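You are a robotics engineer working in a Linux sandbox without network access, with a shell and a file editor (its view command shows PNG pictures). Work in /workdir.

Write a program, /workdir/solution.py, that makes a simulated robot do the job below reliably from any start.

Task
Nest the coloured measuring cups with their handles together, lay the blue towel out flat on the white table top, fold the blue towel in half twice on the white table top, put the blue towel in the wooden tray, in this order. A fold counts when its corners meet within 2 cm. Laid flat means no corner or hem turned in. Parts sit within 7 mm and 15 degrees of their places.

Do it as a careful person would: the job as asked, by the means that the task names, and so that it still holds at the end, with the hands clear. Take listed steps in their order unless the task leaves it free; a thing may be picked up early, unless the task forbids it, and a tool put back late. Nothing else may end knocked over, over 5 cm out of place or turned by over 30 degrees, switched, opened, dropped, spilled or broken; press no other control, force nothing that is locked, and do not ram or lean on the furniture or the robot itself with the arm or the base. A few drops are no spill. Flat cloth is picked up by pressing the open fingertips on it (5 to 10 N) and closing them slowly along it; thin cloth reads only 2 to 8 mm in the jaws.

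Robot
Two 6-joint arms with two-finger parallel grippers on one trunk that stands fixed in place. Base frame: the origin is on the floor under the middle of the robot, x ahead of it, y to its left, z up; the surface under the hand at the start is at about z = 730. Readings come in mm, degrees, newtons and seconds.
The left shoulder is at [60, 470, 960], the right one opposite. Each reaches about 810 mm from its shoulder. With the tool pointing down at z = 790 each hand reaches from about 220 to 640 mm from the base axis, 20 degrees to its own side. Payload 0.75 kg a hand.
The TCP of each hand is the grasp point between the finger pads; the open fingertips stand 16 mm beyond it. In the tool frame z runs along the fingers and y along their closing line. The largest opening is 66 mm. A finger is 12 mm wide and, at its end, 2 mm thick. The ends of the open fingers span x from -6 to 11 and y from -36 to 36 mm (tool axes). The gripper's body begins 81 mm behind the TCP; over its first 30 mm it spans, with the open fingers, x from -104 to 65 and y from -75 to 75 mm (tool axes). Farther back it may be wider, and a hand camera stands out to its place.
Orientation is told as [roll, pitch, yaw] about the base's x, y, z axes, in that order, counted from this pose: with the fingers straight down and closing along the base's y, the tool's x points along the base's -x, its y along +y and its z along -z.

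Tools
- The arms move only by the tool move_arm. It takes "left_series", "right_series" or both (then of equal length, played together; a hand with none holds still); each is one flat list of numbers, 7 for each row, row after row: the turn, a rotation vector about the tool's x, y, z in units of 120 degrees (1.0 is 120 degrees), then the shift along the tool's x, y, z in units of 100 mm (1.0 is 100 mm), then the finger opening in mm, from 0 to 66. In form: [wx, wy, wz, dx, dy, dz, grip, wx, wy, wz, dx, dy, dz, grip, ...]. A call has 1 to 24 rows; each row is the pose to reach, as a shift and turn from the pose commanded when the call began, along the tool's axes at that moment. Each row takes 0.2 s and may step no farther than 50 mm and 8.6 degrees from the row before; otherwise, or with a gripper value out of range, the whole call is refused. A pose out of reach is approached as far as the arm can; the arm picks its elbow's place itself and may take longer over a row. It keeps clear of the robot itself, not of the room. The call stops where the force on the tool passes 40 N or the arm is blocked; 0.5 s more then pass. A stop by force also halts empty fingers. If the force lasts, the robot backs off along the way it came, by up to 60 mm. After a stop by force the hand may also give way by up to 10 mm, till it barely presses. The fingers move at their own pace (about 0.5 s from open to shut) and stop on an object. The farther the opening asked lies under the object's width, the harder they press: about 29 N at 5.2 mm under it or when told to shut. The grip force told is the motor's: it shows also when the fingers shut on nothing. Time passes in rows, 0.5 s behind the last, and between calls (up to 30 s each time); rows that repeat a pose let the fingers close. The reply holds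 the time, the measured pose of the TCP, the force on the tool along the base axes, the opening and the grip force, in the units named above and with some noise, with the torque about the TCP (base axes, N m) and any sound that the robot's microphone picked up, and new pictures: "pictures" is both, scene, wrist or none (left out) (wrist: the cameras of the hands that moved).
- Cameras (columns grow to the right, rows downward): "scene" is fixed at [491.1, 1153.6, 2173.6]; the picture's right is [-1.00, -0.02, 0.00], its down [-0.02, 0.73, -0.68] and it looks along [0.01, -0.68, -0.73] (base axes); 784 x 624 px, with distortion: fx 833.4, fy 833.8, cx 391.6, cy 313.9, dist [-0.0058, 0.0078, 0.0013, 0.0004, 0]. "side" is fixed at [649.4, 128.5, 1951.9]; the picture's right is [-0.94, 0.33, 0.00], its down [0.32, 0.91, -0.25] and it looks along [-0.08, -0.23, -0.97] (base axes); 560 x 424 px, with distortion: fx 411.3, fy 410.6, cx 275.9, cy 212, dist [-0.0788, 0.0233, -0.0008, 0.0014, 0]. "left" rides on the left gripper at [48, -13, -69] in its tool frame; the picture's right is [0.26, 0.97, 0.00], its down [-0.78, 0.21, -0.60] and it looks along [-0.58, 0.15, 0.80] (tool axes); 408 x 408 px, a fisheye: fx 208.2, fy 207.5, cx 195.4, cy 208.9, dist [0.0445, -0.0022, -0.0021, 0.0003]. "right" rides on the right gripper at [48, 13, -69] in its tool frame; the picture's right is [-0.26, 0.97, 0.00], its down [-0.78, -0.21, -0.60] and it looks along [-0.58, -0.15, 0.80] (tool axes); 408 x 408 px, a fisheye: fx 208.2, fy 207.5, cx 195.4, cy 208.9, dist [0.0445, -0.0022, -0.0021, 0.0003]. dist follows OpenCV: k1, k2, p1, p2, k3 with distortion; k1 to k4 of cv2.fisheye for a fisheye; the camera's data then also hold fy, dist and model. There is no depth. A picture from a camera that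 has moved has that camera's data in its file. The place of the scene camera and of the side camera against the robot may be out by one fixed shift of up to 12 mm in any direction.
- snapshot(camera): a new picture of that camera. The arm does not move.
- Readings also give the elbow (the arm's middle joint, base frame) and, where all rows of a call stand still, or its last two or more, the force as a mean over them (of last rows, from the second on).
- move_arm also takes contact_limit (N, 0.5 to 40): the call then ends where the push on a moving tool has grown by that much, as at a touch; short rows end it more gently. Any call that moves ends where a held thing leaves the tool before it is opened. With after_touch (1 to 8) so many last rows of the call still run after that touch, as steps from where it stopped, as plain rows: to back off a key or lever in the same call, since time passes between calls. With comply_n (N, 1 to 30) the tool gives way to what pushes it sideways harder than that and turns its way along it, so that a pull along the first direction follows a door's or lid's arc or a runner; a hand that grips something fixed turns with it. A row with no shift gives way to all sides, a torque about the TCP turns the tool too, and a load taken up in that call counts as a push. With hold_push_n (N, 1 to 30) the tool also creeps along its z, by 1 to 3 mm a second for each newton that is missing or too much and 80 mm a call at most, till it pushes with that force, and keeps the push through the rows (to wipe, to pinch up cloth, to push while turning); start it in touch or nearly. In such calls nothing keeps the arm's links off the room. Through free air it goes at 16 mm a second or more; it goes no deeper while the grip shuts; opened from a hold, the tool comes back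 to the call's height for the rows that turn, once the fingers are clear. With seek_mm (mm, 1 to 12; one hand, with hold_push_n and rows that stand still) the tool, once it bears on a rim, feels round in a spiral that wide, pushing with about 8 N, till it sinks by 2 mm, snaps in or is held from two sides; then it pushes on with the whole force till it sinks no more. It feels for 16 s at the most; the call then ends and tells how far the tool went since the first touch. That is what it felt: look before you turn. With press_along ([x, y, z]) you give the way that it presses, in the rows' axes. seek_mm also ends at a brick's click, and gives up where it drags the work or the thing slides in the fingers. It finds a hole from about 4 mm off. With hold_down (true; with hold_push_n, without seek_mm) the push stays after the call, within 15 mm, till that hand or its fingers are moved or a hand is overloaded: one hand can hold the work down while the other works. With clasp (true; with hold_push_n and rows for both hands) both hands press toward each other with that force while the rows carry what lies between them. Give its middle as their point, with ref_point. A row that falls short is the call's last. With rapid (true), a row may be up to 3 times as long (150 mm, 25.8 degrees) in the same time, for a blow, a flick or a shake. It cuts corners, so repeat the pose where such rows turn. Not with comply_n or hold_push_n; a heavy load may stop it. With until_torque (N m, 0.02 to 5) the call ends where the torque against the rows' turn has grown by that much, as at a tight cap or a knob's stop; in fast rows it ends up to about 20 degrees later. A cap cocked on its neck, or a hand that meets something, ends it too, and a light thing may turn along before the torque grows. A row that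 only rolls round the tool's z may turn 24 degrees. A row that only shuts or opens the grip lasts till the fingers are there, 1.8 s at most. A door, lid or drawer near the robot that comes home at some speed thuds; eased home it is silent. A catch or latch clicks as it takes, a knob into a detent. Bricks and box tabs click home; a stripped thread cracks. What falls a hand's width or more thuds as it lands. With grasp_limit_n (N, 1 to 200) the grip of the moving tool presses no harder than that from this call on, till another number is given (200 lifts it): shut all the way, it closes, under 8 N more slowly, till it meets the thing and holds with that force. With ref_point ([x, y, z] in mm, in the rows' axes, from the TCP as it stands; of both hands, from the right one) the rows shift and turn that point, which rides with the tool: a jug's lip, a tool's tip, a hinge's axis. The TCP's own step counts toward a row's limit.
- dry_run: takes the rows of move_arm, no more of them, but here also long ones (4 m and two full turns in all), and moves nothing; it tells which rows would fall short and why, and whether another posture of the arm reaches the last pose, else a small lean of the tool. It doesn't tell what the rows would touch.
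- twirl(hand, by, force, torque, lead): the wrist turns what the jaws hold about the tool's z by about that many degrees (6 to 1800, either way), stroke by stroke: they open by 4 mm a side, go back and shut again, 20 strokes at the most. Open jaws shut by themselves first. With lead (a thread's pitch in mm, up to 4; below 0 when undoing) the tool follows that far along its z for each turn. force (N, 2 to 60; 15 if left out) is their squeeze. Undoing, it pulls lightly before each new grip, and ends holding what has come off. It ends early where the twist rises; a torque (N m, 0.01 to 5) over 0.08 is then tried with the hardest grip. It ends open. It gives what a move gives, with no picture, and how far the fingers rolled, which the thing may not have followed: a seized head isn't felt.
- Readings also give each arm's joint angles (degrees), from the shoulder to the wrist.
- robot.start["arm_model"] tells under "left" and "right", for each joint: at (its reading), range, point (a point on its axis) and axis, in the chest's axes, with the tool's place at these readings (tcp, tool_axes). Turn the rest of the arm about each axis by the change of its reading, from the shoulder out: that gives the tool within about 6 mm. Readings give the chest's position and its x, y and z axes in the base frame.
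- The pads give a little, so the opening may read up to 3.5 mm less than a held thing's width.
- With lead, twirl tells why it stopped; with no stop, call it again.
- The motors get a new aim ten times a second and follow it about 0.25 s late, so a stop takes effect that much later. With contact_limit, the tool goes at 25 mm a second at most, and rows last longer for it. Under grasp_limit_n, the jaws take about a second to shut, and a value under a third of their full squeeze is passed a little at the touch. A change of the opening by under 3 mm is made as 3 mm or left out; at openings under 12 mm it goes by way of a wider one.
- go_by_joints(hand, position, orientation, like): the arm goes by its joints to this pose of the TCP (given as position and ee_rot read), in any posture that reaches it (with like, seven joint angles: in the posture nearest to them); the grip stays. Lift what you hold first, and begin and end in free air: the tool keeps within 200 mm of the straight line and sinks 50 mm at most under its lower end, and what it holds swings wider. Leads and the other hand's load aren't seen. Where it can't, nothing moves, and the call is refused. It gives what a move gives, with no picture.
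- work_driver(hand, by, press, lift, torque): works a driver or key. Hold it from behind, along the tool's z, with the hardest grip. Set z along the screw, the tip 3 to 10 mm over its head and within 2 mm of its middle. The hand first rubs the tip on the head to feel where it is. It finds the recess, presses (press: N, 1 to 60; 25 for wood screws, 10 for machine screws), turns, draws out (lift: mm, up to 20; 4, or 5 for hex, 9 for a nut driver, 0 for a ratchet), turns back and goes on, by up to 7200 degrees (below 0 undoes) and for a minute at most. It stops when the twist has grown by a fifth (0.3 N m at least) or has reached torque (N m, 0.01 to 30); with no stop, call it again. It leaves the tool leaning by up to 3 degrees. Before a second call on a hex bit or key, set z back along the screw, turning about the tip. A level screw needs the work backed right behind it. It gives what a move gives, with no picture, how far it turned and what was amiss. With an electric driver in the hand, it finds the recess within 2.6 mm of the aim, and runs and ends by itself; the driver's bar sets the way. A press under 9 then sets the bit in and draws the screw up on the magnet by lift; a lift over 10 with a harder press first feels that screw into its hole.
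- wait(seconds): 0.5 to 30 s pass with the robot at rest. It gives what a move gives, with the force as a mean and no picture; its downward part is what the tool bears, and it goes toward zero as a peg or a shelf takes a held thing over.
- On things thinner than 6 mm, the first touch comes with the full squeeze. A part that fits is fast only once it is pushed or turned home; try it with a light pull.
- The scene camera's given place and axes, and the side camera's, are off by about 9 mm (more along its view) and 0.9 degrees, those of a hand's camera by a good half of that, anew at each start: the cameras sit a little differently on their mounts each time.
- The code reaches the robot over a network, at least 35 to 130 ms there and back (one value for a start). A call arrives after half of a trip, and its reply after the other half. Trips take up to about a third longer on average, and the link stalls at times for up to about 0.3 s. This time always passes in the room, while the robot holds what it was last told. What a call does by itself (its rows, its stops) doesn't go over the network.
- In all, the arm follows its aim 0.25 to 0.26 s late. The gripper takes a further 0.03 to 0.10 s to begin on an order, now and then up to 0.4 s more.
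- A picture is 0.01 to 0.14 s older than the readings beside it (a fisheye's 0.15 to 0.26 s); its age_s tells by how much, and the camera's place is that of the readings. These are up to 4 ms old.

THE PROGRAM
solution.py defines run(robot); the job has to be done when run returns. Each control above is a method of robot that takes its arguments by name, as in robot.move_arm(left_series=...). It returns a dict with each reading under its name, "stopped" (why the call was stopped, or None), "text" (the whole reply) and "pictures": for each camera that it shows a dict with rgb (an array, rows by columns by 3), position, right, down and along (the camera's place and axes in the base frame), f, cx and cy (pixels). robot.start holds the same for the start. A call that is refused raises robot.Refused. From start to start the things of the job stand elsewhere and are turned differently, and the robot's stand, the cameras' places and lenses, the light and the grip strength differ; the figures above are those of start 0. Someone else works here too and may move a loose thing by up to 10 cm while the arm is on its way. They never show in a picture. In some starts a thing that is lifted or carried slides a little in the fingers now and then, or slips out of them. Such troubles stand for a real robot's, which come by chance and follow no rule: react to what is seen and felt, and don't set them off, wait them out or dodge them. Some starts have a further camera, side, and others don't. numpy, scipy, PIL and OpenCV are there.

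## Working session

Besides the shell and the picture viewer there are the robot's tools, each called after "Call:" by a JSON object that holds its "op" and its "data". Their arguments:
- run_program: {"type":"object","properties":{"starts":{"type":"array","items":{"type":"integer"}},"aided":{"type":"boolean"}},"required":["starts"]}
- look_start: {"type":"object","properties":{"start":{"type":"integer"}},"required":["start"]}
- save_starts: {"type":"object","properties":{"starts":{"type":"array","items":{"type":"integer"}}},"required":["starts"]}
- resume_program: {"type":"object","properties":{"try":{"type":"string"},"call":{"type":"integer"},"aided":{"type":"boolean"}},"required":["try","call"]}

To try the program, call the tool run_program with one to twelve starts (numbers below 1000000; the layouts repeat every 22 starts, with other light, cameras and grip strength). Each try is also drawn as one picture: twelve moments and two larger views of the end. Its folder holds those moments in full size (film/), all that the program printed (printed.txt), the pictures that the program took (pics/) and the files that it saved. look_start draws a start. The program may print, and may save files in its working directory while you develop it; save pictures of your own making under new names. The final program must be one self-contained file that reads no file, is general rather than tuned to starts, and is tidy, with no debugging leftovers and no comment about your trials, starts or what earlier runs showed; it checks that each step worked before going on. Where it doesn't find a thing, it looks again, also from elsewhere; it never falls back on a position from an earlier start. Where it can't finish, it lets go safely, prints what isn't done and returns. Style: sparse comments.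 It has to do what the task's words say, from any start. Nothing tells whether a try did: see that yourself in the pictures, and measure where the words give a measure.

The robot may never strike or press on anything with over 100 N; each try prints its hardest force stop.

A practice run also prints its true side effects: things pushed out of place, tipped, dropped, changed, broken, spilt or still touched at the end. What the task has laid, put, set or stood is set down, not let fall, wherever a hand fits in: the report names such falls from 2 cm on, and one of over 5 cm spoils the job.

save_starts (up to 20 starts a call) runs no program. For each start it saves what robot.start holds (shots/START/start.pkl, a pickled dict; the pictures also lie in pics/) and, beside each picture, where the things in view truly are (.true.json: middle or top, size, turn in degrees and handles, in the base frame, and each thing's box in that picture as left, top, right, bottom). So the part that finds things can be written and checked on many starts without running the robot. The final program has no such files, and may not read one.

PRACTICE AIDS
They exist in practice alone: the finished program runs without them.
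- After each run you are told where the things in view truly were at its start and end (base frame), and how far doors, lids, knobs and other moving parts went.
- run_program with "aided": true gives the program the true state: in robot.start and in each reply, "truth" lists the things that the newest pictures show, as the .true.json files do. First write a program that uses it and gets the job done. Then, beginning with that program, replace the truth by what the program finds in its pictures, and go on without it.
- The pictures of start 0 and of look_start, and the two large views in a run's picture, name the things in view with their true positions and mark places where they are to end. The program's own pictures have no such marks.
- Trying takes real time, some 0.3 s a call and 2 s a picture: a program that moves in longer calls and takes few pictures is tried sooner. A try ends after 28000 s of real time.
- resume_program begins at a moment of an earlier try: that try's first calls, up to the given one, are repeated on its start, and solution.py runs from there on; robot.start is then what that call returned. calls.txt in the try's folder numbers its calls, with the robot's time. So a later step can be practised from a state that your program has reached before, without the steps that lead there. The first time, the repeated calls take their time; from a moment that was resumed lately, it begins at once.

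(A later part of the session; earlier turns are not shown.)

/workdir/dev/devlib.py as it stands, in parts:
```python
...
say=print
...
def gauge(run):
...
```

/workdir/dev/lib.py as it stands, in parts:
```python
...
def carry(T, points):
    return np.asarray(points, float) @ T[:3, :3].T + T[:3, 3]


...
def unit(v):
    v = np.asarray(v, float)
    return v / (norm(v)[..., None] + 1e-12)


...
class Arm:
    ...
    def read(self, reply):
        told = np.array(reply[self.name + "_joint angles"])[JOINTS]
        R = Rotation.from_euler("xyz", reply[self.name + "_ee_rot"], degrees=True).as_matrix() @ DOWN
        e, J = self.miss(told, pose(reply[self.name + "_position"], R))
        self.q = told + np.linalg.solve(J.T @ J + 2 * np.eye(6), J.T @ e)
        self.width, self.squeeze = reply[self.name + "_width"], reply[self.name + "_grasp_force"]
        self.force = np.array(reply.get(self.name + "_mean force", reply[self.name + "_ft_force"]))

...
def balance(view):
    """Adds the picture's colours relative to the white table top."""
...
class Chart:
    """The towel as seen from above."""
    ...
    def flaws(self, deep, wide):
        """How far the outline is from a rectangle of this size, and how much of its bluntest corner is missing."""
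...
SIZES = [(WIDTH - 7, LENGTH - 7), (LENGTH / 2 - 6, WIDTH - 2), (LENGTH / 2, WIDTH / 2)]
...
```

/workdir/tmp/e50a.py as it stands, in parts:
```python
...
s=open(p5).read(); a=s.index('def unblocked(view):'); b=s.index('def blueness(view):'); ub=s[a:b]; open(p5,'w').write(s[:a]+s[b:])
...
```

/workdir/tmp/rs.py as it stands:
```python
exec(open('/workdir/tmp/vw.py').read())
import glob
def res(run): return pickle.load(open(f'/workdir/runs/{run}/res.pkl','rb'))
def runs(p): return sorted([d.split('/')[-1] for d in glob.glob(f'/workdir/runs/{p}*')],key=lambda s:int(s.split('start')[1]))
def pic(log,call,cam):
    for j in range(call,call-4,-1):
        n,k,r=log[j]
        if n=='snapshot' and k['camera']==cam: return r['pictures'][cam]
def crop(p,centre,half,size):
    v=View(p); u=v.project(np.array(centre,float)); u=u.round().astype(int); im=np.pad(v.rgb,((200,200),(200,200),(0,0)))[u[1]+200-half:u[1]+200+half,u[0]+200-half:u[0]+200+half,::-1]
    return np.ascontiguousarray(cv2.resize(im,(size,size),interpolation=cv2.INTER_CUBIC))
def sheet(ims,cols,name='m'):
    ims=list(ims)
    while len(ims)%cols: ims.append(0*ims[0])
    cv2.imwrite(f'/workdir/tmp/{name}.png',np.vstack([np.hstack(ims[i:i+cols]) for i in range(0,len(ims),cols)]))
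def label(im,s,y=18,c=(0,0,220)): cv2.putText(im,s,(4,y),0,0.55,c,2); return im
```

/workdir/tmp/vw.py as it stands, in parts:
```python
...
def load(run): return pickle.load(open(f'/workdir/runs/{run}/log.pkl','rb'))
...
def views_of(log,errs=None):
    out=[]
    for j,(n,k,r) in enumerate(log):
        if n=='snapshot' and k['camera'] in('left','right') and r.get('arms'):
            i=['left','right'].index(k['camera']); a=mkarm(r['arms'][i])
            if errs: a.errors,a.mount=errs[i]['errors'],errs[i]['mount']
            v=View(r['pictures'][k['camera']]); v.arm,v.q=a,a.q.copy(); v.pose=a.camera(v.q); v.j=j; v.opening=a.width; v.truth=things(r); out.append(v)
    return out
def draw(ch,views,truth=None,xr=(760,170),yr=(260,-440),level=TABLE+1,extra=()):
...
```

Call:
{"op": "run_program", "data": {"starts": [44,45,46,47,53,54,57,58,60,61,62,63], "aided": true}}

```text
start 44: the program ran to its end; ended at 1302 s after 837 calls; force stops 0; side effects: none; picture: runs/054_start44/film.png
truly, at the start (base frame, mm): plastic measure middle [636.0, 111.0, 753.0], turned 6.0 degrees; plastic measure middle [681.0, -105.0, 753.0], turned 37.0 degrees; plastic measure middle [308.0, 231.0, 753.0], turned -155.0 degrees; plastic measure middle [350.0, 98.0, 752.0], turned 174.0 degrees; plastic measure middle [545.0, 270.0, 752.0], turned 146.0 degrees; plastic measure middle [519.0, -9.0, 752.0], turned -3.0 degrees; plastic measure middle [337.0, -41.0, 751.0], turned 172.0 degrees; blue towel middle [505.0, -223.0, 758.0], its own corners [[544.0, -225.0, 731.0], [477.0, -349.0, 731.0], [553.0, -265.0, 731.0], [487.0, -93.0, 731.0]], 18% lying open; white table top top [595.0, -190.0, 730.0], turned 90.0 degrees; wooden tray top [555.0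, -499.0, 736.0], turned -93.0 degrees; wooden tray middle [555.0, -499.0, 745.0], turned -93.0 degrees
truly, at the end (base frame, mm): plastic measure middle [446.0, 264.0, 753.0], turned 89.0 degrees; plastic measure middle [442.0, 262.0, 757.0], turned 97.0 degrees; plastic measure middle [446.0, 263.0, 761.0], turned 89.0 degrees; plastic measure middle [449.0, 265.0, 764.0], turned 88.0 degrees; plastic measure middle [448.0, 264.0, 768.0], turned 89.0 degrees; plastic measure middle [447.0, 266.0, 771.0], turned 91.0 degrees; plastic measure middle [452.0, 266.0, 775.0], turned 83.0 degrees; blue towel middle [505.0, -114.0, 740.0], its own corners [[469.0, 125.0, 731.0], [473.0, -288.0, 758.0], [538.0, -288.0, 731.0], [394.0, 5.0, 736.0]], 39% lying open; white table top top [595.0, -190.0, 730.0], turned 90.0 degrees; wooden tray top [555.0, -499.0, 736.0], turned -93.0 degrees; wooden tray middle [555.0, -499.0, 745.0], turned -93.0 degrees
[7.5] N319/0 t366 !the_towel t408 r F2/2/1/5 h4 !e_fingers !e_fingers !_of_reach s42.110:44+ DONE890 t228 t420 t354 !sured_one t350 t388 END

start 45: the program ran to its end; ended at 1157 s after 736 calls; force stops 0; side effects: none; picture: runs/054_start45/film.png
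truly, at the start (base frame, mm): plastic measure middle [562.0, 172.0, 753.0], turned 1.0 degrees; plastic measure middle [588.0, -56.0, 753.0], turned -36.0 degrees; plastic measure middle [315.0, 281.0, 753.0], turned -166.0 degrees; plastic measure middle [297.0, 159.0, 752.0], turned -167.0 degrees; plastic measure middle [556.0, 286.0, 752.0], turned 0.0 degrees; plastic measure middle [425.0, 26.0, 752.0], turned -162.0 degrees; plastic measure middle [309.0, -50.0, 751.0], turned -97.0 degrees; blue towel middle [446.0, -221.0, 761.0], its own corners [[499.0, -212.0, 731.0], [408.0, -329.0, 731.0], [486.0, -277.0, 738.0], [429.0, -83.0, 731.0]], 19% lying open; white table top top [545.0, -140.0, 730.0], turned 90.0 degrees; wooden tray top [493.0, -441.0, 736.0], turned -82.0 degrees
truly, at the end (base frame, mm): plastic measure middle [426.0, 301.0, 753.0], turned 32.0 degrees; plastic measure middle [426.0, 301.0, 757.0], turned 32.0 degrees; plastic measure middle [427.0, 299.0, 761.0], turned 31.0 degrees; plastic measure middle [428.0, 298.0, 764.0], turned 34.0 degrees; plastic measure middle [429.0, 295.0, 768.0], turned 27.0 degrees; plastic measure middle [428.0, 295.0, 771.0], turned 26.0 degrees; plastic measure middle [425.0, 303.0, 775.0], turned 40.0 degrees; blue towel middle [489.0, -445.0, 750.0], its own corners [[590.0, -363.0, 737.0], [599.0, -390.0, 737.0], [522.0, -385.0, 737.0], [550.0, -388.0, 741.0]], 23% lying open; white table top top [545.0, -140.0, 730.0], turned 90.0 degrees; wooden tray top [493.0, -441.0, 736.0], turned -82.0 degrees; wooden tray middle [493.0, -441.0, 745.0], turned -82.0 degrees
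truly, parts that move: second window handle turns from 0 (shut) to 90 (open) degrees: 0 at the start, 0 to 0 on the way, 0 at the end
[200] N365/0 t182 t442 r F2/4/1/32 F6/4/1/2 h21 !e_fingers !e_fingers !e_fingers !e_fingers !e_fingers !24._767.] !24._767.] !_of_reach s15.80:77+ DONE1157

start 46: the program ran to its end; ended at 979 s after 654 calls; force stops 0; side effects: none; picture: runs/054_start46/film.png
truly, at the start (base frame, mm): plastic measure middle [507.0, 167.0, 753.0], turned -7.0 degrees; plastic measure middle [549.0, -22.0, 753.0], turned 13.0 degrees; plastic measure middle [387.0, 332.0, 753.0], turned 59.0 degrees; plastic measure middle [316.0, 174.0, 752.0], turned 150.0 degrees; plastic measure middle [666.0, 244.0, 752.0], turned 97.0 degrees; plastic measure middle [394.0, 38.0, 752.0], turned -157.0 degrees; plastic measure middle [284.0, 15.0, 751.0], turned -67.0 degrees; blue towel middle [430.0, -224.0, 759.0], its own corners [[491.0, -216.0, 733.0], [394.0, -338.0, 731.0], [468.0, -304.0, 767.0], [406.0, -92.0, 731.0]], 19% lying open; white table top top [545.0, -140.0, 730.0], turned 90.0 degrees; wooden tray top [526.0, -454.0, 736.0], turned -91.0 degrees; wooden tray middle [526.0, -454.0, 745.0], turned -91.0 degrees
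truly, at the end (base frame, mm): plastic measure middle [438.0, 281.0, 753.0], turned 0.0 degrees; plastic measure middle [440.0, 281.0, 757.0], turned -2.0 degrees; plastic measure middle [441.0, 281.0, 761.0], turned 1.0 degrees; plastic measure middle [440.0, 279.0, 764.0], turned 0.0 degrees; plastic measure middle [438.0, 280.0, 768.0], turned 0.0 degrees; plastic measure middle [440.0, 281.0, 771.0], turned 0.0 degrees; plastic measure middle [438.0, 280.0, 775.0], turned 2.0 degrees; blue towel middle [520.0, -444.0, 743.0], its own corners [[622.0, -370.0, 738.0], [604.0, -369.0, 739.0], [613.0, -363.0, 741.0], [623.0, -387.0, 751.0]], 26% lying open; white table top top [545.0, -140.0, 730.0], turned 90.0 degrees; wooden tray top [526.0, -454.0, 736.0], turned -91.0 degrees; wooden tray middle [526.0, -454.0, 745.0], turned -91.0 degrees
truly, parts that move: second window handle turns from 0 (shut) to 90 (open) degrees: 0 at the start, 0 to 0 on the way, 0 at the end
[7.5] N441/1 t404 !sured_one t392 r r F3/3/3/1 h17 !e_fingers q61 s42.55:29+ DONE979

start 47: the program ran to its end; ended at 1301 s after 833 calls; force stops 0; side effects: checked towel is still touched; picture: runs/054_start47/film.png
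truly, at the start (base frame, mm): plastic measure middle [592.0, 129.0, 753.0], turned 1.0 degrees; plastic measure middle [626.0, -2.0, 753.0], turned 3.0 degrees; plastic measure middle [421.0, 209.0, 753.0], turned -175.0 degrees; plastic measure middle [406.0, 93.0, 752.0], turned -167.0 degrees; plastic measure middle [699.0, 264.0, 752.0], turned 150.0 degrees; plastic measure middle [444.0, -9.0, 752.0], turned 8.0 degrees; plastic measure middle [330.0, -128.0, 751.0], turned -80.0 degrees; blue towel middle [453.0, -268.0, 761.0], its own corners [[500.0, -259.0, 731.0], [438.0, -385.0, 731.0], [483.0, -346.0, 794.0], [438.0, -138.0, 731.0]], 18% lying open; white table top top [595.0, -190.0, 730.0], turned 90.0 degrees; wooden tray top [548.0, -504.0, 736.0], turned -93.0 degrees; wooden tray middle [548.0, -504.0, 745.0], turned -93.0 degrees
truly, at the end (base frame, mm): plastic measure middle [433.0, 232.0, 753.0], turned 0.0 degrees; plastic measure middle [433.0, 229.0, 757.0], turned -1.0 degrees; plastic measure middle [433.0, 230.0, 761.0], turned -2.0 degrees; plastic measure middle [434.0, 231.0, 764.0], turned 0.0 degrees; plastic measure middle [434.0, 231.0, 768.0], turned 3.0 degrees; plastic measure middle [434.0, 234.0, 771.0], turned 6.0 degrees; plastic measure middle [435.0, 231.0, 775.0], turned 0.0 degrees; blue towel middle [224.0, -115.0, 991.0], its own corners [[233.0, -360.0, 988.0], [200.0, -19.0, 928.0], [244.0, 145.0, 997.0], [240.0, -168.0, 829.0]], 18% lying open; white table top top [595.0, -190.0, 730.0], turned 90.0 degrees; wooden tray top [548.0, -504.0, 736.0], turned -93.0 degrees
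[200] N493/0 t404 !sured_one t430 r t456 t416 t438 t302 t320 t406 t410 END

start 53: the program ran to its end; ended at 1302 s after 823 calls; force stops 0; side effects: checked towel is still touched; picture: runs/054_start53/film.png
truly, at the start (base frame, mm): plastic measure middle [522.0, 187.0, 753.0], turned 88.0 degrees; plastic measure middle [574.0, 14.0, 753.0], turned -18.0 degrees; plastic measure middle [301.0, 265.0, 753.0], turned -4.0 degrees; plastic measure middle [364.0, 151.0, 752.0], turned -178.0 degrees; plastic measure middle [545.0, 336.0, 752.0], turned 12.0 degrees; plastic measure middle [415.0, 36.0, 752.0], turned -151.0 degrees; plastic measure middle [245.0, 1.0, 751.0], turned -93.0 degrees; blue towel middle [494.0, -216.0, 764.0], its own corners [[537.0, -209.0, 731.0], [470.0, -337.0, 731.0], [537.0, -307.0, 781.0], [473.0, -82.0, 731.0]], 18% lying open; white table top top [545.0, -140.0, 730.0], turned 90.0 degrees; wooden tray top [371.0, -488.0, 736.0], turned -98.0 degrees
truly, at the end (base frame, mm): plastic measure middle [419.0, 303.0, 753.0], turned 61.0 degrees; plastic measure middle [420.0, 303.0, 757.0], turned 64.0 degrees; plastic measure middle [419.0, 302.0, 761.0], turned 61.0 degrees; plastic measure middle [419.0, 303.0, 764.0], turned 60.0 degrees; plastic measure middle [420.0, 304.0, 768.0], turned 56.0 degrees; plastic measure middle [418.0, 306.0, 771.0], turned 62.0 degrees; plastic measure middle [421.0, 303.0, 775.0], turned 61.0 degrees; blue towel middle [369.0, -131.0, 752.0], its own corners [[320.0, -360.0, 812.0], [291.0, -51.0, 731.0], [385.0, 2.0, 731.0], [287.0, -129.0, 741.0]], 35% lying open; white table top top [545.0, -140.0, 730.0], turned 90.0 degrees; wooden tray top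 [371.0, -488.0, 736.0], turned -98.0 degrees; wooden tray middle [371.0, -488.0, 745.0], turned -98.0 degrees
[200] N386/1 t204 t400 F185/0/394/0 t444 F6/25/1/149 F5/1/2/8 h31 !_of_reach !_of_reach s42.80:68- t376 t388 t428 t430 END

start 54: the program ran to its end; ended at 1300 s after 788 calls; force stops 0; side effects: checked towel is still touched; picture: runs/054_start54/film.png
truly, at the start (base frame, mm): plastic measure middle [520.0, 108.0, 753.0], turned -5.0 degrees; plastic measure middle [600.0, -63.0, 753.0], turned -29.0 degrees; plastic measure middle [303.0, 257.0, 753.0], turned 147.0 degrees; plastic measure middle [307.0, 101.0, 752.0], turned -156.0 degrees; plastic measure middle [599.0, 237.0, 752.0], turned 14.0 degrees; plastic measure middle [367.0, -31.0, 752.0], turned 150.0 degrees; plastic measure middle [246.0, 1.0, 751.0], turned 13.0 degrees; blue towel middle [433.0, -270.0, 759.0], its own corners [[482.0, -263.0, 731.0], [426.0, -396.0, 731.0], [498.0, -327.0, 743.0], [401.0, -126.0, 731.0]], 19% lying open; white table top top [545.0, -190.0, 730.0], turned 90.0 degrees; wooden tray top [468.0, -540.0, 736.0], turned -96.0 degrees
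truly, at the end (base frame, mm): plastic measure middle [467.0, 243.0, 753.0], turned 30.0 degrees; plastic measure middle [466.0, 242.0, 757.0], turned 28.0 degrees; plastic measure middle [466.0, 243.0, 761.0], turned 27.0 degrees; plastic measure middle [464.0, 246.0, 764.0], turned 27.0 degrees; plastic measure middle [463.0, 246.0, 768.0], turned 29.0 degrees; plastic measure middle [466.0, 244.0, 771.0], turned 27.0 degrees; plastic measure middle [469.0, 240.0, 775.0], turned 24.0 degrees; blue towel middle [316.0, -95.0, 742.0], its own corners [[308.0, -105.0, 733.0], [296.0, 75.0, 736.0], [266.0, 75.0, 734.0], [400.0, -141.0, 731.0]], 27% lying open; white table top top [545.0, -190.0, 730.0], turned 90.0 degrees; wooden tray top [467.0, -540.0, 736.0], turned -96.0 degrees
truly, parts that move: second window handle turns from 0 (shut) to 90 (open) degrees: 0 at the start, 0 to 0 on the way, 0 at the end
[7.5] N653/2 t396 !sured_one t396 t444 r F1/6/4/1 h31 q165 s15.110:179- !the_towel t298 END

start 57: the program ran to its end; ended at 1303 s after 849 calls; force stops 0; side effects: checked towel is still touched; picture: runs/054_start57/film.png
truly, at the start (base frame, mm): plastic measure middle [592.0, 70.0, 753.0], turned -2.0 degrees; plastic measure middle [699.0, -116.0, 753.0], turned 9.0 degrees; plastic measure middle [354.0, 178.0, 753.0], turned 149.0 degrees; plastic measure middle [392.0, -23.0, 752.0], turned 179.0 degrees; plastic measure middle [676.0, 208.0, 752.0], turned -34.0 degrees; plastic measure middle [356.0, -131.0, 752.0], turned -90.0 degrees; plastic measure middle [278.0, 30.0, 751.0], turned -97.0 degrees; blue towel middle [505.0, -273.0, 758.0], its own corners [[544.0, -275.0, 731.0], [477.0, -399.0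, 731.0], [553.0, -315.0, 731.0], [487.0, -143.0, 731.0]], 18% lying open; white table top top [595.0, -240.0, 730.0], turned 90.0 degrees; wooden tray top [458.0, -545.0, 736.0], turned -89.0 degrees; wooden tray middle [458.0, -545.0, 745.0], turned -89.0 degrees
truly, at the end (base frame, mm): plastic measure middle [435.0, 184.0, 753.0], turned -3.0 degrees; plastic measure middle [437.0, 181.0, 757.0], turned -3.0 degrees; plastic measure middle [436.0, 181.0, 761.0], turned -4.0 degrees; plastic measure middle [433.0, 183.0, 764.0], turned -5.0 degrees; plastic measure middle [435.0, 183.0, 768.0], turned -2.0 degrees; plastic measure middle [434.0, 184.0, 771.0], turned -2.0 degrees; plastic measure middle [436.0, 185.0, 775.0], turned -2.0 degrees; blue towel middle [317.0, -80.0, 788.0], its own corners [[382.0, -187.0, 881.0], [354.0, 28.0, 735.0], [265.0, 117.0, 737.0], [400.0, -174.0, 771.0]], 24% lying open; white table top top [595.0, -240.0, 730.0], turned 90.0 degrees; wooden tray top [458.0, -545.0, 736.0], turned -89.0 degrees; wooden tray middle [458.0, -545.0, 745.0], turned -89.0 degrees
[200] N473/1 t430 t386 t412 r r !the_towel r F0/3/2/19 r F1/5/3/21 h39 !_of_reach s15.80:59- t316 END

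start 58: the program ran to its end; ended at 1301 s after 868 calls; force stops 0; side effects: none; picture: runs/054_start58/film.png
truly, at the start (base frame, mm): plastic measure middle [643.0, 163.0, 753.0], turned -4.0 degrees; plastic measure middle [633.0, -65.0, 753.0], turned -12.0 degrees; plastic measure middle [360.0, 277.0, 753.0], turned -27.0 degrees; plastic measure middle [371.0, 144.0, 752.0], turned -174.0 degrees; plastic measure middle [549.0, 309.0, 752.0], turned 25.0 degrees; plastic measure middle [479.0, 5.0, 752.0], turned 174.0 degrees; plastic measure middle [308.0, 10.0, 751.0], turned -63.0 degrees; blue towel middle [453.0, -209.0, 760.0], its own corners [[497.0, -202.0, 731.0], [424.0, -332.0, 731.0], [505.0, -274.0, 748.0], [443.0, -80.0, 731.0]], 18% lying open; white table top top [545.0, -140.0, 730.0], turned 90.0 degrees; wooden tray top [370.0, -454.0, 736.0], turned -85.0 degrees; wooden tray middle [370.0, -454.0, 745.0], turned -85.0 degrees
truly, at the end (base frame, mm): plastic measure middle [424.0, 305.0, 753.0], turned 62.0 degrees; plastic measure middle [424.0, 304.0, 757.0], turned 64.0 degrees; plastic measure middle [424.0, 304.0, 761.0], turned 62.0 degrees; plastic measure middle [427.0, 305.0, 764.0], turned 61.0 degrees; plastic measure middle [427.0, 303.0, 768.0], turned 61.0 degrees; plastic measure middle [427.0, 302.0, 771.0], turned 63.0 degrees; plastic measure middle [426.0, 304.0, 775.0], turned 62.0 degrees; blue towel middle [455.0, -38.0, 732.0], its own corners [[533.0, -200.0, 737.0], [531.0, -198.0, 735.0], [579.0, 93.0, 733.0], [578.0, 79.0, 736.0]], 51% lying open; white table top top [545.0, -140.0, 730.0], turned 90.0 degrees; wooden tray top [370.0, -454.0, 736.0], turned -85.0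 degrees; wooden tray middle [370.0, -454.0, 745.0], turned -85.0 degrees
truly, parts that move: second window handle turns from 0 (shut) to 90 (open) degrees: 0 at the start, 0 to 0 on the way, 0 at the end
[7.5] N377/0 t378 !sured_one t312 !sured_one t336 t360 t472 r r r t402 r r r F0/3/6/2 h14 !e_fingers !e_fingers !e_fingers END

start 60: the program ran to its end; ended at 1302 s after 851 calls; force stops 0; side effects: none; picture: runs/054_start60/film.png
truly, at the start (base frame, mm): plastic measure middle [583.0, 112.0, 753.0], turned -5.0 degrees; plastic measure middle [570.0, -115.0, 753.0], turned 58.0 degrees; plastic measure middle [265.0, 231.0, 753.0], turned -104.0 degrees; plastic measure middle [323.0, 103.0, 752.0], turned 179.0 degrees; plastic measure middle [520.0, 238.0, 752.0], turned 6.0 degrees; plastic measure middle [353.0, -6.0, 752.0], turned -165.0 degrees; plastic measure middle [242.0, -96.0, 751.0], turned -77.0 degrees; blue towel middle [329.0, -224.0, 759.0], its own corners [[376.0, -215.0, 731.0], [331.0, -363.0, 731.0], [378.0, -280.0, 788.0], [294.0, -97.0, 731.0]], 19% lying open; white table top top [495.0, -190.0, 730.0], turned 90.0 degrees; wooden tray top [471.0, -551.0, 736.0], turned -87.0 degrees; wooden tray middle [471.0, -551.0, 745.0], turned -87.0 degrees
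truly, at the end (base frame, mm): plastic measure middle [405.0, 251.0, 753.0], turned 60.0 degrees; plastic measure middle [409.0, 248.0, 757.0], turned 61.0 degrees; plastic measure middle [410.0, 247.0, 761.0], turned 61.0 degrees; plastic measure middle [411.0, 246.0, 764.0], turned 61.0 degrees; plastic measure middle [407.0, 248.0, 768.0], turned 66.0 degrees; plastic measure middle [407.0, 250.0, 771.0], turned 66.0 degrees; plastic measure middle [407.0, 251.0, 775.0], turned 61.0 degrees; blue towel middle [503.0, -91.0, 738.0], its own corners [[525.0, 108.0, 731.0], [557.0, -280.0, 737.0], [359.0, -291.0, 733.0], [499.0, 47.0, 731.0]], 60% lying open; white table top top [495.0, -190.0, 730.0], turned 90.0 degrees; wooden tray top [471.0, -551.0, 736.0], turned -87.0 degrees; wooden tray middle [471.0, -551.0, 745.0], turned -87.0 degrees
truly, parts that move: second window handle turns from 0 (shut) to 90 (open) degrees: 0 at the start, 0 to 0 on the way, 0 at the end
[7.5] N374/0 t414 r F83/2/0/3 r F1/36/4/1 r F51/1/21/37 r !sured_one F0/82/75/30 r t436 t392 t444 !the_towel r END

start 61: the program ran to its end; ended at 1300 s after 830 calls; force stops 0; side effects: checked towel is still touched; picture: runs/054_start61/film.png
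truly, at the start (base frame, mm): plastic measure middle [583.0, 107.0, 753.0], turned -2.0 degrees; plastic measure middle [690.0, -138.0, 753.0], turned -18.0 degrees; plastic measure middle [354.0, 208.0, 753.0], turned 179.0 degrees; plastic measure middle [371.0, 93.0, 752.0], turned 178.0 degrees; plastic measure middle [542.0, 261.0, 752.0], turned -179.0 degrees; plastic measure middle [512.0, -21.0, 752.0], turned -168.0 degrees; plastic measure middle [366.0, -39.0, 751.0], turned -40.0 degrees; blue towel middle [495.0, -257.0, 759.0], its own corners [[543.0, -251.0, 731.0], [477.0, -381.0, 731.0], [542.0, -306.0, 731.0], [471.0, -110.0, 731.0]], 19% lying open; white table top top [595.0, -190.0, 730.0], turned 90.0 degrees; wooden tray top [541.0, -501.0, 736.0], turned -80.0 degrees; wooden tray middle [541.0, -501.0, 745.0], turned -80.0 degrees
truly, at the end (base frame, mm): plastic measure middle [414.0, 260.0, 753.0], turned 66.0 degrees; plastic measure middle [416.0, 260.0, 757.0], turned 69.0 degrees; plastic measure middle [418.0, 259.0, 761.0], turned 62.0 degrees; plastic measure middle [413.0, 260.0, 764.0], turned 65.0 degrees; plastic measure middle [415.0, 260.0, 768.0], turned 65.0 degrees; plastic measure middle [416.0, 260.0, 771.0], turned 66.0 degrees; plastic measure middle [415.0, 260.0, 775.0], turned 67.0 degrees; blue towel middle [363.0, -118.0, 753.0], its own corners [[351.0, 35.0, 734.0], [445.0, -99.0, 731.0], [359.0, -325.0, 780.0], [326.0, -26.0, 744.0]], 32% lying open; white table top top [595.0, -190.0, 730.0], turned 90.0 degrees; wooden tray top [540.0, -501.0, 736.0], turned -80.0 degrees; wooden tray middle [540.0, -501.0, 745.0], turned -80.0 degrees
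[200] N440/1 t196 t426 F2/1/2/7 h6 !_of_reach s15.80:226- t276 t432 F66/325/3/2 !the_towel !the_towel !the_towel !_of_reach t284 t414 END

start 62: the program ran to its end; ended at 1041 s after 714 calls; force stops 0; side effects: none; picture: runs/054_start62/film.png
truly, at the start (base frame, mm): plastic measure middle [614.0, 147.0, 753.0], turned 11.0 degrees; plastic measure middle [686.0, -118.0, 753.0], turned 7.0 degrees; plastic measure middle [437.0, 230.0, 753.0], turned 179.0 degrees; plastic measure middle [348.0, 56.0, 752.0], turned 165.0 degrees; plastic measure middle [575.0, 308.0, 752.0], turned 74.0 degrees; plastic measure middle [463.0, -21.0, 752.0], turned -84.0 degrees; plastic measure middle [307.0, -97.0, 751.0], turned -125.0 degrees; blue towel middle [505.0, -223.0, 758.0], its own corners [[544.0, -225.0, 731.0], [477.0, -349.0, 731.0], [553.0, -265.0, 731.0], [487.0, -93.0, 731.0]], 18% lying open; white table top top [595.0, -190.0, 730.0], turned 90.0 degrees; wooden tray top [447.0, -543.0, 736.0], turned -96.0 degrees
truly, at the end (base frame, mm): plastic measure middle [439.0, 237.0, 753.0], turned 0.0 degrees; plastic measure middle [439.0, 238.0, 757.0], turned 1.0 degrees; plastic measure middle [440.0, 238.0, 761.0], turned 2.0 degrees; plastic measure middle [440.0, 233.0, 764.0], turned -1.0 degrees; plastic measure middle [439.0, 232.0, 768.0], turned -1.0 degrees; plastic measure middle [438.0, 232.0, 771.0], turned -2.0 degrees; plastic measure middle [437.0, 237.0, 775.0], turned 1.0 degrees; blue towel middle [450.0, -529.0, 741.0], its own corners [[555.0, -454.0, 739.0], [556.0, -488.0, 741.0], [557.0, -472.0, 737.0], [542.0, -450.0, 738.0]], 26% lying open; white table top top [595.0, -190.0, 730.0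], turned 90.0 degrees; wooden tray top [447.0, -543.0, 736.0], turned -96.0 degrees; wooden tray middle [447.0, -543.0, 745.0], turned -96.0 degrees
[7.5] N418/2 !!o be seen t288 t388 r F16/1/4/4 r F3/6/3/2 h7 !e_fingers !e_fingers !_of_reach s42.80:41+ DONE1041

start 63: the program ran to its end; ended at 959 s after 639 calls; force stops 0; side effects: none; picture: runs/054_start63/film.png
truly, at the start (base frame, mm): plastic measure middle [520.0, 108.0, 753.0], turned -5.0 degrees; plastic measure middle [646.0, -122.0, 753.0], turned -1.0 degrees; plastic measure middle [370.0, 259.0, 753.0], turned 3.0 degrees; plastic measure middle [346.0, 128.0, 752.0], turned 169.0 degrees; plastic measure middle [631.0, 250.0, 752.0], turned -172.0 degrees; plastic measure middle [329.0, -86.0, 752.0], turned -159.0 degrees; plastic measure middle [202.0, 19.0, 751.0], turned 109.0 degrees; blue towel middle [463.0, -263.0, 755.0], its own corners [[504.0, -241.0, 731.0], [481.0, -386.0, 731.0], [515.0, -313.0, 756.0], [384.0, -137.0, 731.0]], 21% lying open; white table top top [545.0, -190.0, 730.0], turned 90.0 degrees; wooden tray top [369.0, -524.0, 736.0], turned -96.0 degrees; wooden tray middle [369.0, -524.0, 745.0], turned -96.0 degrees
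truly, at the end (base frame, mm): plastic measure middle [439.0, 239.0, 753.0], turned 0.0 degrees; plastic measure middle [439.0, 239.0, 757.0], turned -1.0 degrees; plastic measure middle [439.0, 238.0, 761.0], turned -1.0 degrees; plastic measure middle [441.0, 237.0, 764.0], turned -2.0 degrees; plastic measure middle [440.0, 239.0, 768.0], turned -1.0 degrees; plastic measure middle [440.0, 239.0, 771.0], turned -3.0 degrees; plastic measure middle [438.0, 236.0, 775.0], turned -3.0 degrees; blue towel middle [367.0, -502.0, 741.0], its own corners [[464.0, -429.0, 737.0], [471.0, -447.0, 737.0], [493.0, -471.0, 741.0], [474.0, -442.0, 738.0]], 28% lying open; white table top top [545.0, -190.0, 730.0], turned 90.0 degrees; wooden tray top [369.0, -524.0, 736.0], turned -96.0 degrees; wooden tray middle [369.0, -524.0, 745.0], turned -96.0 degrees
[200] N465/2 !the_towel t386 t396 F116/53/0/1 r F7/4/2/2 h28 q42 s42.55:51+ DONE959
```

```bash
cd /workdir && cat > tmp/a.py <<'E'
exec(open('/workdir/tmp/rs.py').read())
for r in runs('054'):
    R=res(r); G=gauge(r)
    for i,x in enumerate(R):
        if x['label']=='fold1':
            s0=[y for y in R[:i] if y['label']=='scan'][-1]; s1=next((y for y in R[i:] if y['label']=='scan'),None); cr=next(y for y in R[i:] if y['label']=='crease'); sh=next(y for y in R[i:] if y['label']=='shut')
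            c=carry(G,s0['truth']['own_corners']); order=sorted(range(4),key=lambda k:(c[k,0]>c[:,0].mean(),-c[k,1])); nl,nr,fl,fr=order
            u=unit(c[nl]-c[nr]+c[fl]-c[fr]); off=[round((cr['ends'][0]-(c[nl]+c[nr])/2)@u),round((cr['ends'][1]-(c[fl]+c[fr])/2)@u)]
            tips=[round((sh['tips'][0]-(c[nl]+c[nr])/2)@u),round((sh['tips'][1]-(c[fl]+c[fr])/2)@u)]
            d=carry(G,s1['truth']['own_corners'])
            la=next(y for y in R[i:] if y['label']=='landed'); e=carry(G,la['o']['own_corners']) if la['o'] else d*0
            say(r[9:],x['call'],'aim',off,'tips',tips,'w',sh['w'],'stripe',cr['stripe'],'| near L-R',(d[nl]-d[nr]).round(),'far L-R',(d[fl]-d[fr]).round(),'landed',(e[nl]-e[nr])[:2].round(),(e[fl]-e[fr])[:2].round(),'top',s1['truth']['top_z']-730)
E
python3 tmp/a.py; grep -a -h "STOP\|^the \|move stopped" runs/054_*/dbg.txt | sed 's/row [0-9]*/row N/; s/\[.*\]//' | cut -c1-110 | sort | uniq -c | sort -rn | head -20
```

```text
44 441 aim [5, 3] tips [2, 7] w [2.8, 2.5] stripe 6.5 | near L-R [ 0. -2.  3.] far L-R [1. 0. 1.] landed [ 0. -2.] [1. 0.] top 12.0
45 468 aim [4, 4] tips [4, 6] w [3.0, 3.0] stripe 6.5 | near L-R [ 5. -4.  0.] far L-R [ 16. -13.   6.] landed [ 4. -4.] [ 17. -13.] top 24.0
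46 536 aim [-3, -6] tips [-2, -6] w [3.2, 2.4] stripe -6.5 | near L-R [  4. -10.  11.] far L-R [ 11. -10.   9.] landed [  4. -10.] [ 11. -10.] top 20.0
53 527 aim [2, 0] tips [-2, 2] w [3.4, 2.9] stripe 6.5 | near L-R [  2. -10.   3.] far L-R [ 15. -27.   0.] landed [  2. -10.] [ 15. -27.] top 19.0
54 631 aim [-3, -5] tips [-5, -4] w [2.9, 2.7] stripe -6.5 | near L-R [ 4. -6.  0.] far L-R [ 16. -27.   0.] landed [ 4. -6.] [ 15. -27.] top 16.0
57 701 aim [5, -8] tips [3, -6] w [2.8, 2.8] stripe 6.5 | near L-R [ 3. -5.  4.] far L-R [ 30. -25.   0.] landed [ 3. -5.] [ 30. -25.] top 16.0
58 757 aim [-2, -6] tips [-3, -7] w [3.0, 2.2] stripe -6.5 | near L-R [ 3. -6.  2.] far L-R [ -0. -14.   0.] landed [ 3. -6.] [ -0. -14.] top 15.0
61 458 aim [3, 3] tips [4, 6] w [4.0, 3.0] stripe 6.5 | near L-R [ 3. -5.  0.] far L-R [ 5. -1.  3.] landed [ 4. -5.] [ 5. -1.] top 16.0
62 562 aim [5, 2] tips [3, 6] w [2.8, 2.8] stripe 6.5 | near L-R [ 2. -3.  1.] far L-R [ 6. -3.  2.] landed [ 1. -3.] [ 5. -3.] top 12.0
63 548 aim [6, 3] tips [6, 4] w [2.6, 4.9] stripe 6.5 | near L-R [1. 5. 6.] far L-R [11. 25.  8.] landed [1. 6.] [12. 25.] top 20.0
     31 STOP stopped in row N (right hand): the held thing left the tool
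     29 STOP stopped in row N (left hand): the held thing left the tool;
     13 the crease did not come up between the fingers
     11 STOP stopped in row N (left hand): the held thing left the tool; 
      8 move stopped: out of reach
      7 STOP stopped in row N (right hand): the held thing left the tool;
      5 move stopped: stopped in row N (right hand): the held thing left the tool; the commanded pose is now the measu
      5 STOP stopped (right hand): the held thing left the tool; the comm
      3 move stopped: stopped in row N (left hand): the held thing left the tool; the commanded pose is now the measur
      2 the right hand cannot reach 
      2 STOP stopped (left hand): the held thing left the tool; the comma
      1 the yellow cup is not in its place
      1 the teal cup caught on the rim
      1 the pink cup is not where it was put
      1 the orange cup is not in its place
      1 the nest is not in its place
```

```bash
cd /workdir && cat > tmp/a.py <<'E'
exec(open('/workdir/tmp/rs.py').read())
ims=[]
for r in runs('054'):
    R=res(r); G=gauge(r); S=[x for x in R if x['label']=='scan' and x['used']=='f1']
    if not S: continue
    log=load(r); s=S[0]; V=[balance(v) for v in views_of(log) if s['call']-14<v.j<=s['call']][-4:]; ch=Chart(V)
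    ims.append(label(draw(ch,V,carry(G,s['truth']['own_corners']),xr=(620,290),yr=(150,-230)),r[9:]+' '+str(np.round(ch.flaws(*SIZES[1])))))
    for j,(n,k,x) in enumerate(log):
        if 'out of reach' in x.get('text',''): say(r[9:],j,[y['label'] for y in R if y['call']<j][-1],re.findall(r'[^.\n]*out of reach[^\n]*',x['text'])[0][:20],re.findall(r'\(row[^\n]*',x['text'])[0][:110],len(k['left_series'])//7,x['left_position'],x['right_position'])
sheet(ims,4)
E
python3 tmp/a.py | grep -v flaws
```

```text
44 543 hanging left hand out of rea (row 16: the arm would meet the robot's body; short by 4.0 mm and 1.0 degrees) 17 [333.3, -28.7, 765.6] [511.3, -77.5, 769.9]
45 693 hanging left hand out of rea (row 15: the arm would meet the robot's body; short by 12.0 mm and 2.0 degrees) 17 [337.1, -22.2, 782.2] [505.6, -65.2, 769.4]
53 564 crease left hand out of rea (row 4: the arm would meet the robot's body; short by 5.0 mm and 0.0 degrees) 5 [340.4, -40.3, 778.3] [527.5, -67.0, 762.9]
53 594 hanging left hand out of rea (row 15: the arm would meet the robot's body; short by 13.0 mm and 3.0 degrees) 17 [334.1, -19.0, 788.3] [510.0, -68.5, 771.7]
57 748 hanging left hand out of rea (row 17: the arm would meet the robot's body; short by 17.0 mm and 4.0 degrees) 17 [340.5, -37.7, 768.1] [510.5, -87.7, 768.3]
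61 507 landed left hand out of rea (row 1: the arm would meet the robot's body; short by 30.0 mm and 4.0 degrees) 6 [338.1, -40.8, 762.2] [507.2, -82.0, 765.7]Traceback (most recent call last):
  File "/workdir/tmp/a.py", line 9, in <module>
    if 'out of reach' in x.get('text',''): say(r[9:],j,[y['label'] for y in R if y['call']<j][-1],re.findall(r'[^.\n]*out of reach[^\n]*',x['text'])[0][:20],re.findall(r'\(row[^\n]*',x['text'])[0][:110],len(k['left_series'])//7,x['left_position'],x['right_position'])
                                                                                                                                                                                                               ~^^^^^^^^^^^^^^^
KeyError: 'left_series'
```

View /workdir/tmp/m.png

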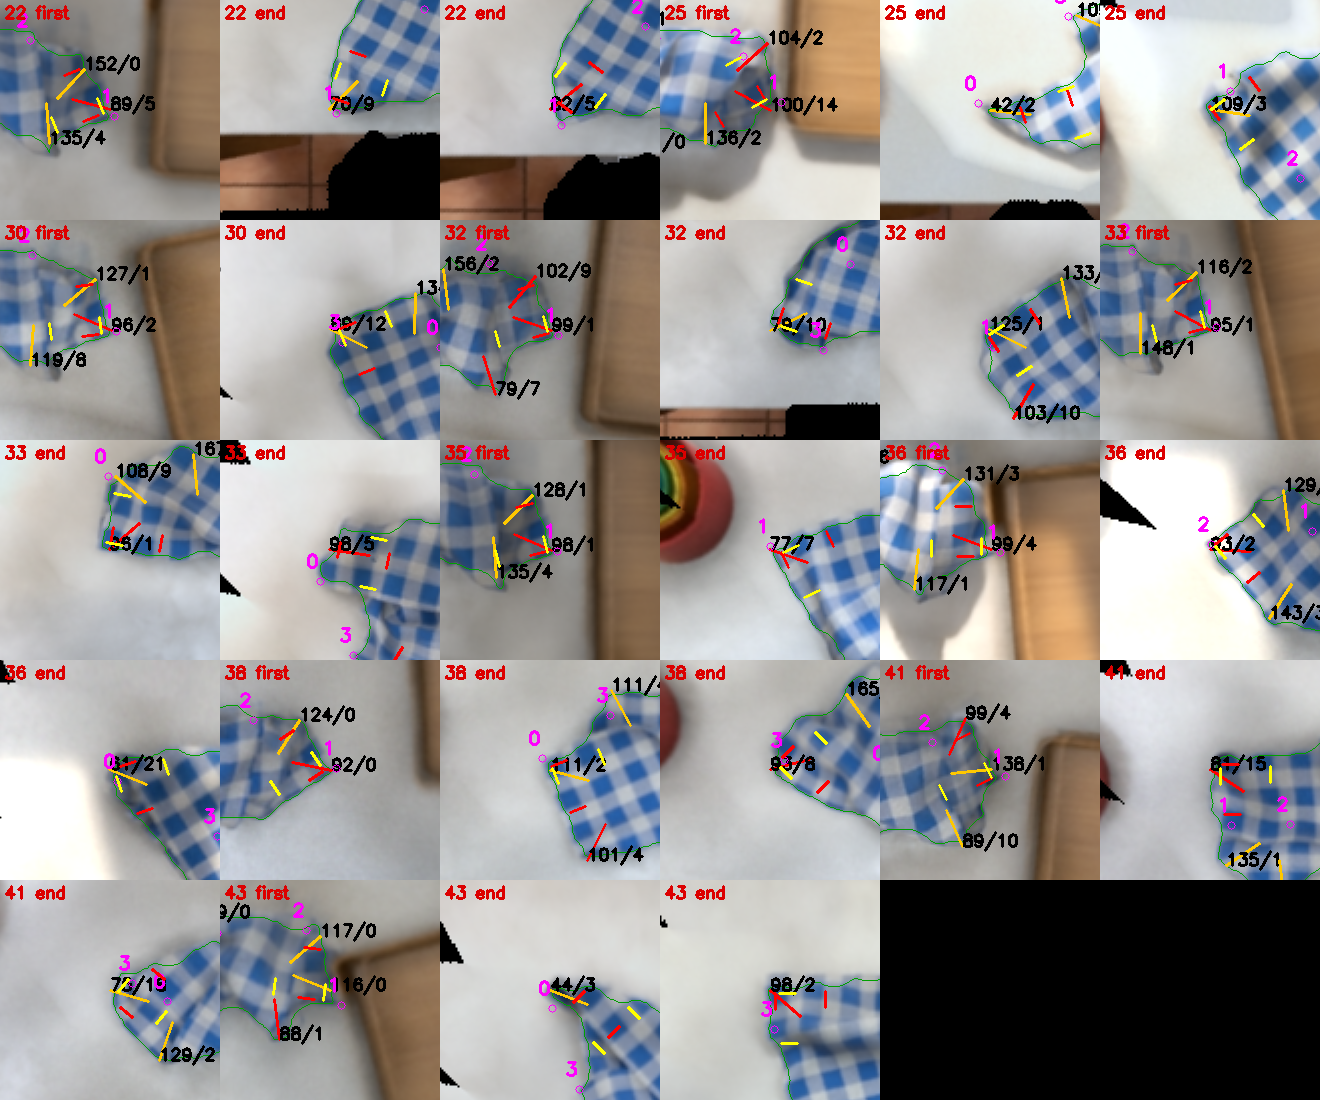

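```bash
cd /workdir && cat tmp/a.py | head -60 && wc -l src/*.py dev/devlib.py dev/e2.py && cat tmp/rs.py
```

```text
exec(open('/workdir/tmp/rs.py').read())
ims=[]
for r in runs('054'):
    R=res(r); G=gauge(r); S=[x for x in R if x['label']=='scan' and x['used']=='f1']
    if not S: continue
    log=load(r); s=S[0]; V=[balance(v) for v in views_of(log) if s['call']-14<v.j<=s['call']][-4:]; ch=Chart(V)
    ims.append(label(draw(ch,V,carry(G,s['truth']['own_corners']),xr=(620,290),yr=(150,-230)),r[9:]+' '+str(np.round(ch.flaws(*SIZES[1])))))
    for j,(n,k,x) in enumerate(log):
        if 'out of reach' in x.get('text',''): say(r[9:],j,[y['label'] for y in R if y['call']<j][-1],re.findall(r'[^.\n]*out of reach[^\n]*',x['text'])[0][:20],re.findall(r'\(row[^\n]*',x['text'])[0][:110],len(k['left_series'])//7,x['left_position'],x['right_position'])
sheet(ims,4)
   152 src/p1_geom.py
   262 src/p2_arm.py
   349 src/p3_sight.py
   413 src/p4_cups.py
   214 src/p5_cloth.py
   123 src/p6_hands.py
   523 src/p7_towel.py
    25 src/p9_run.py
   114 dev/devlib.py
    54 dev/e2.py
  2229 total
exec(open('/workdir/tmp/vw.py').read())
import glob
def res(run): return pickle.load(open(f'/workdir/runs/{run}/res.pkl','rb'))
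def runs(p): return sorted([d.split('/')[-1] for d in glob.glob(f'/workdir/runs/{p}*')],key=lambda s:int(s.split('start')[1]))
def pic(log,call,cam):
    for j in range(call,call-4,-1):
        n,k,r=log[j]
        if n=='snapshot' and k['camera']==cam: return r['pictures'][cam]
def crop(p,centre,half,size):
    v=View(p); u=v.project(np.array(centre,float)); u=u.round().astype(int); im=np.pad(v.rgb,((200,200),(200,200),(0,0)))[u[1]+200-half:u[1]+200+half,u[0]+200-half:u[0]+200+half,::-1]
    return np.ascontiguousarray(cv2.resize(im,(size,size),interpolation=cv2.INTER_CUBIC))
def sheet(ims,cols,name='m'):
    ims=list(ims)
    while len(ims)%cols: ims.append(0*ims[0])
    cv2.imwrite(f'/workdir/tmp/{name}.png',np.vstack([np.hstack(ims[i:i+cols]) for i in range(0,len(ims),cols)]))
def label(im,s,y=18,c=(0,0,220)): cv2.putText(im,s,(4,y),0,0.55,c,2); return im
```

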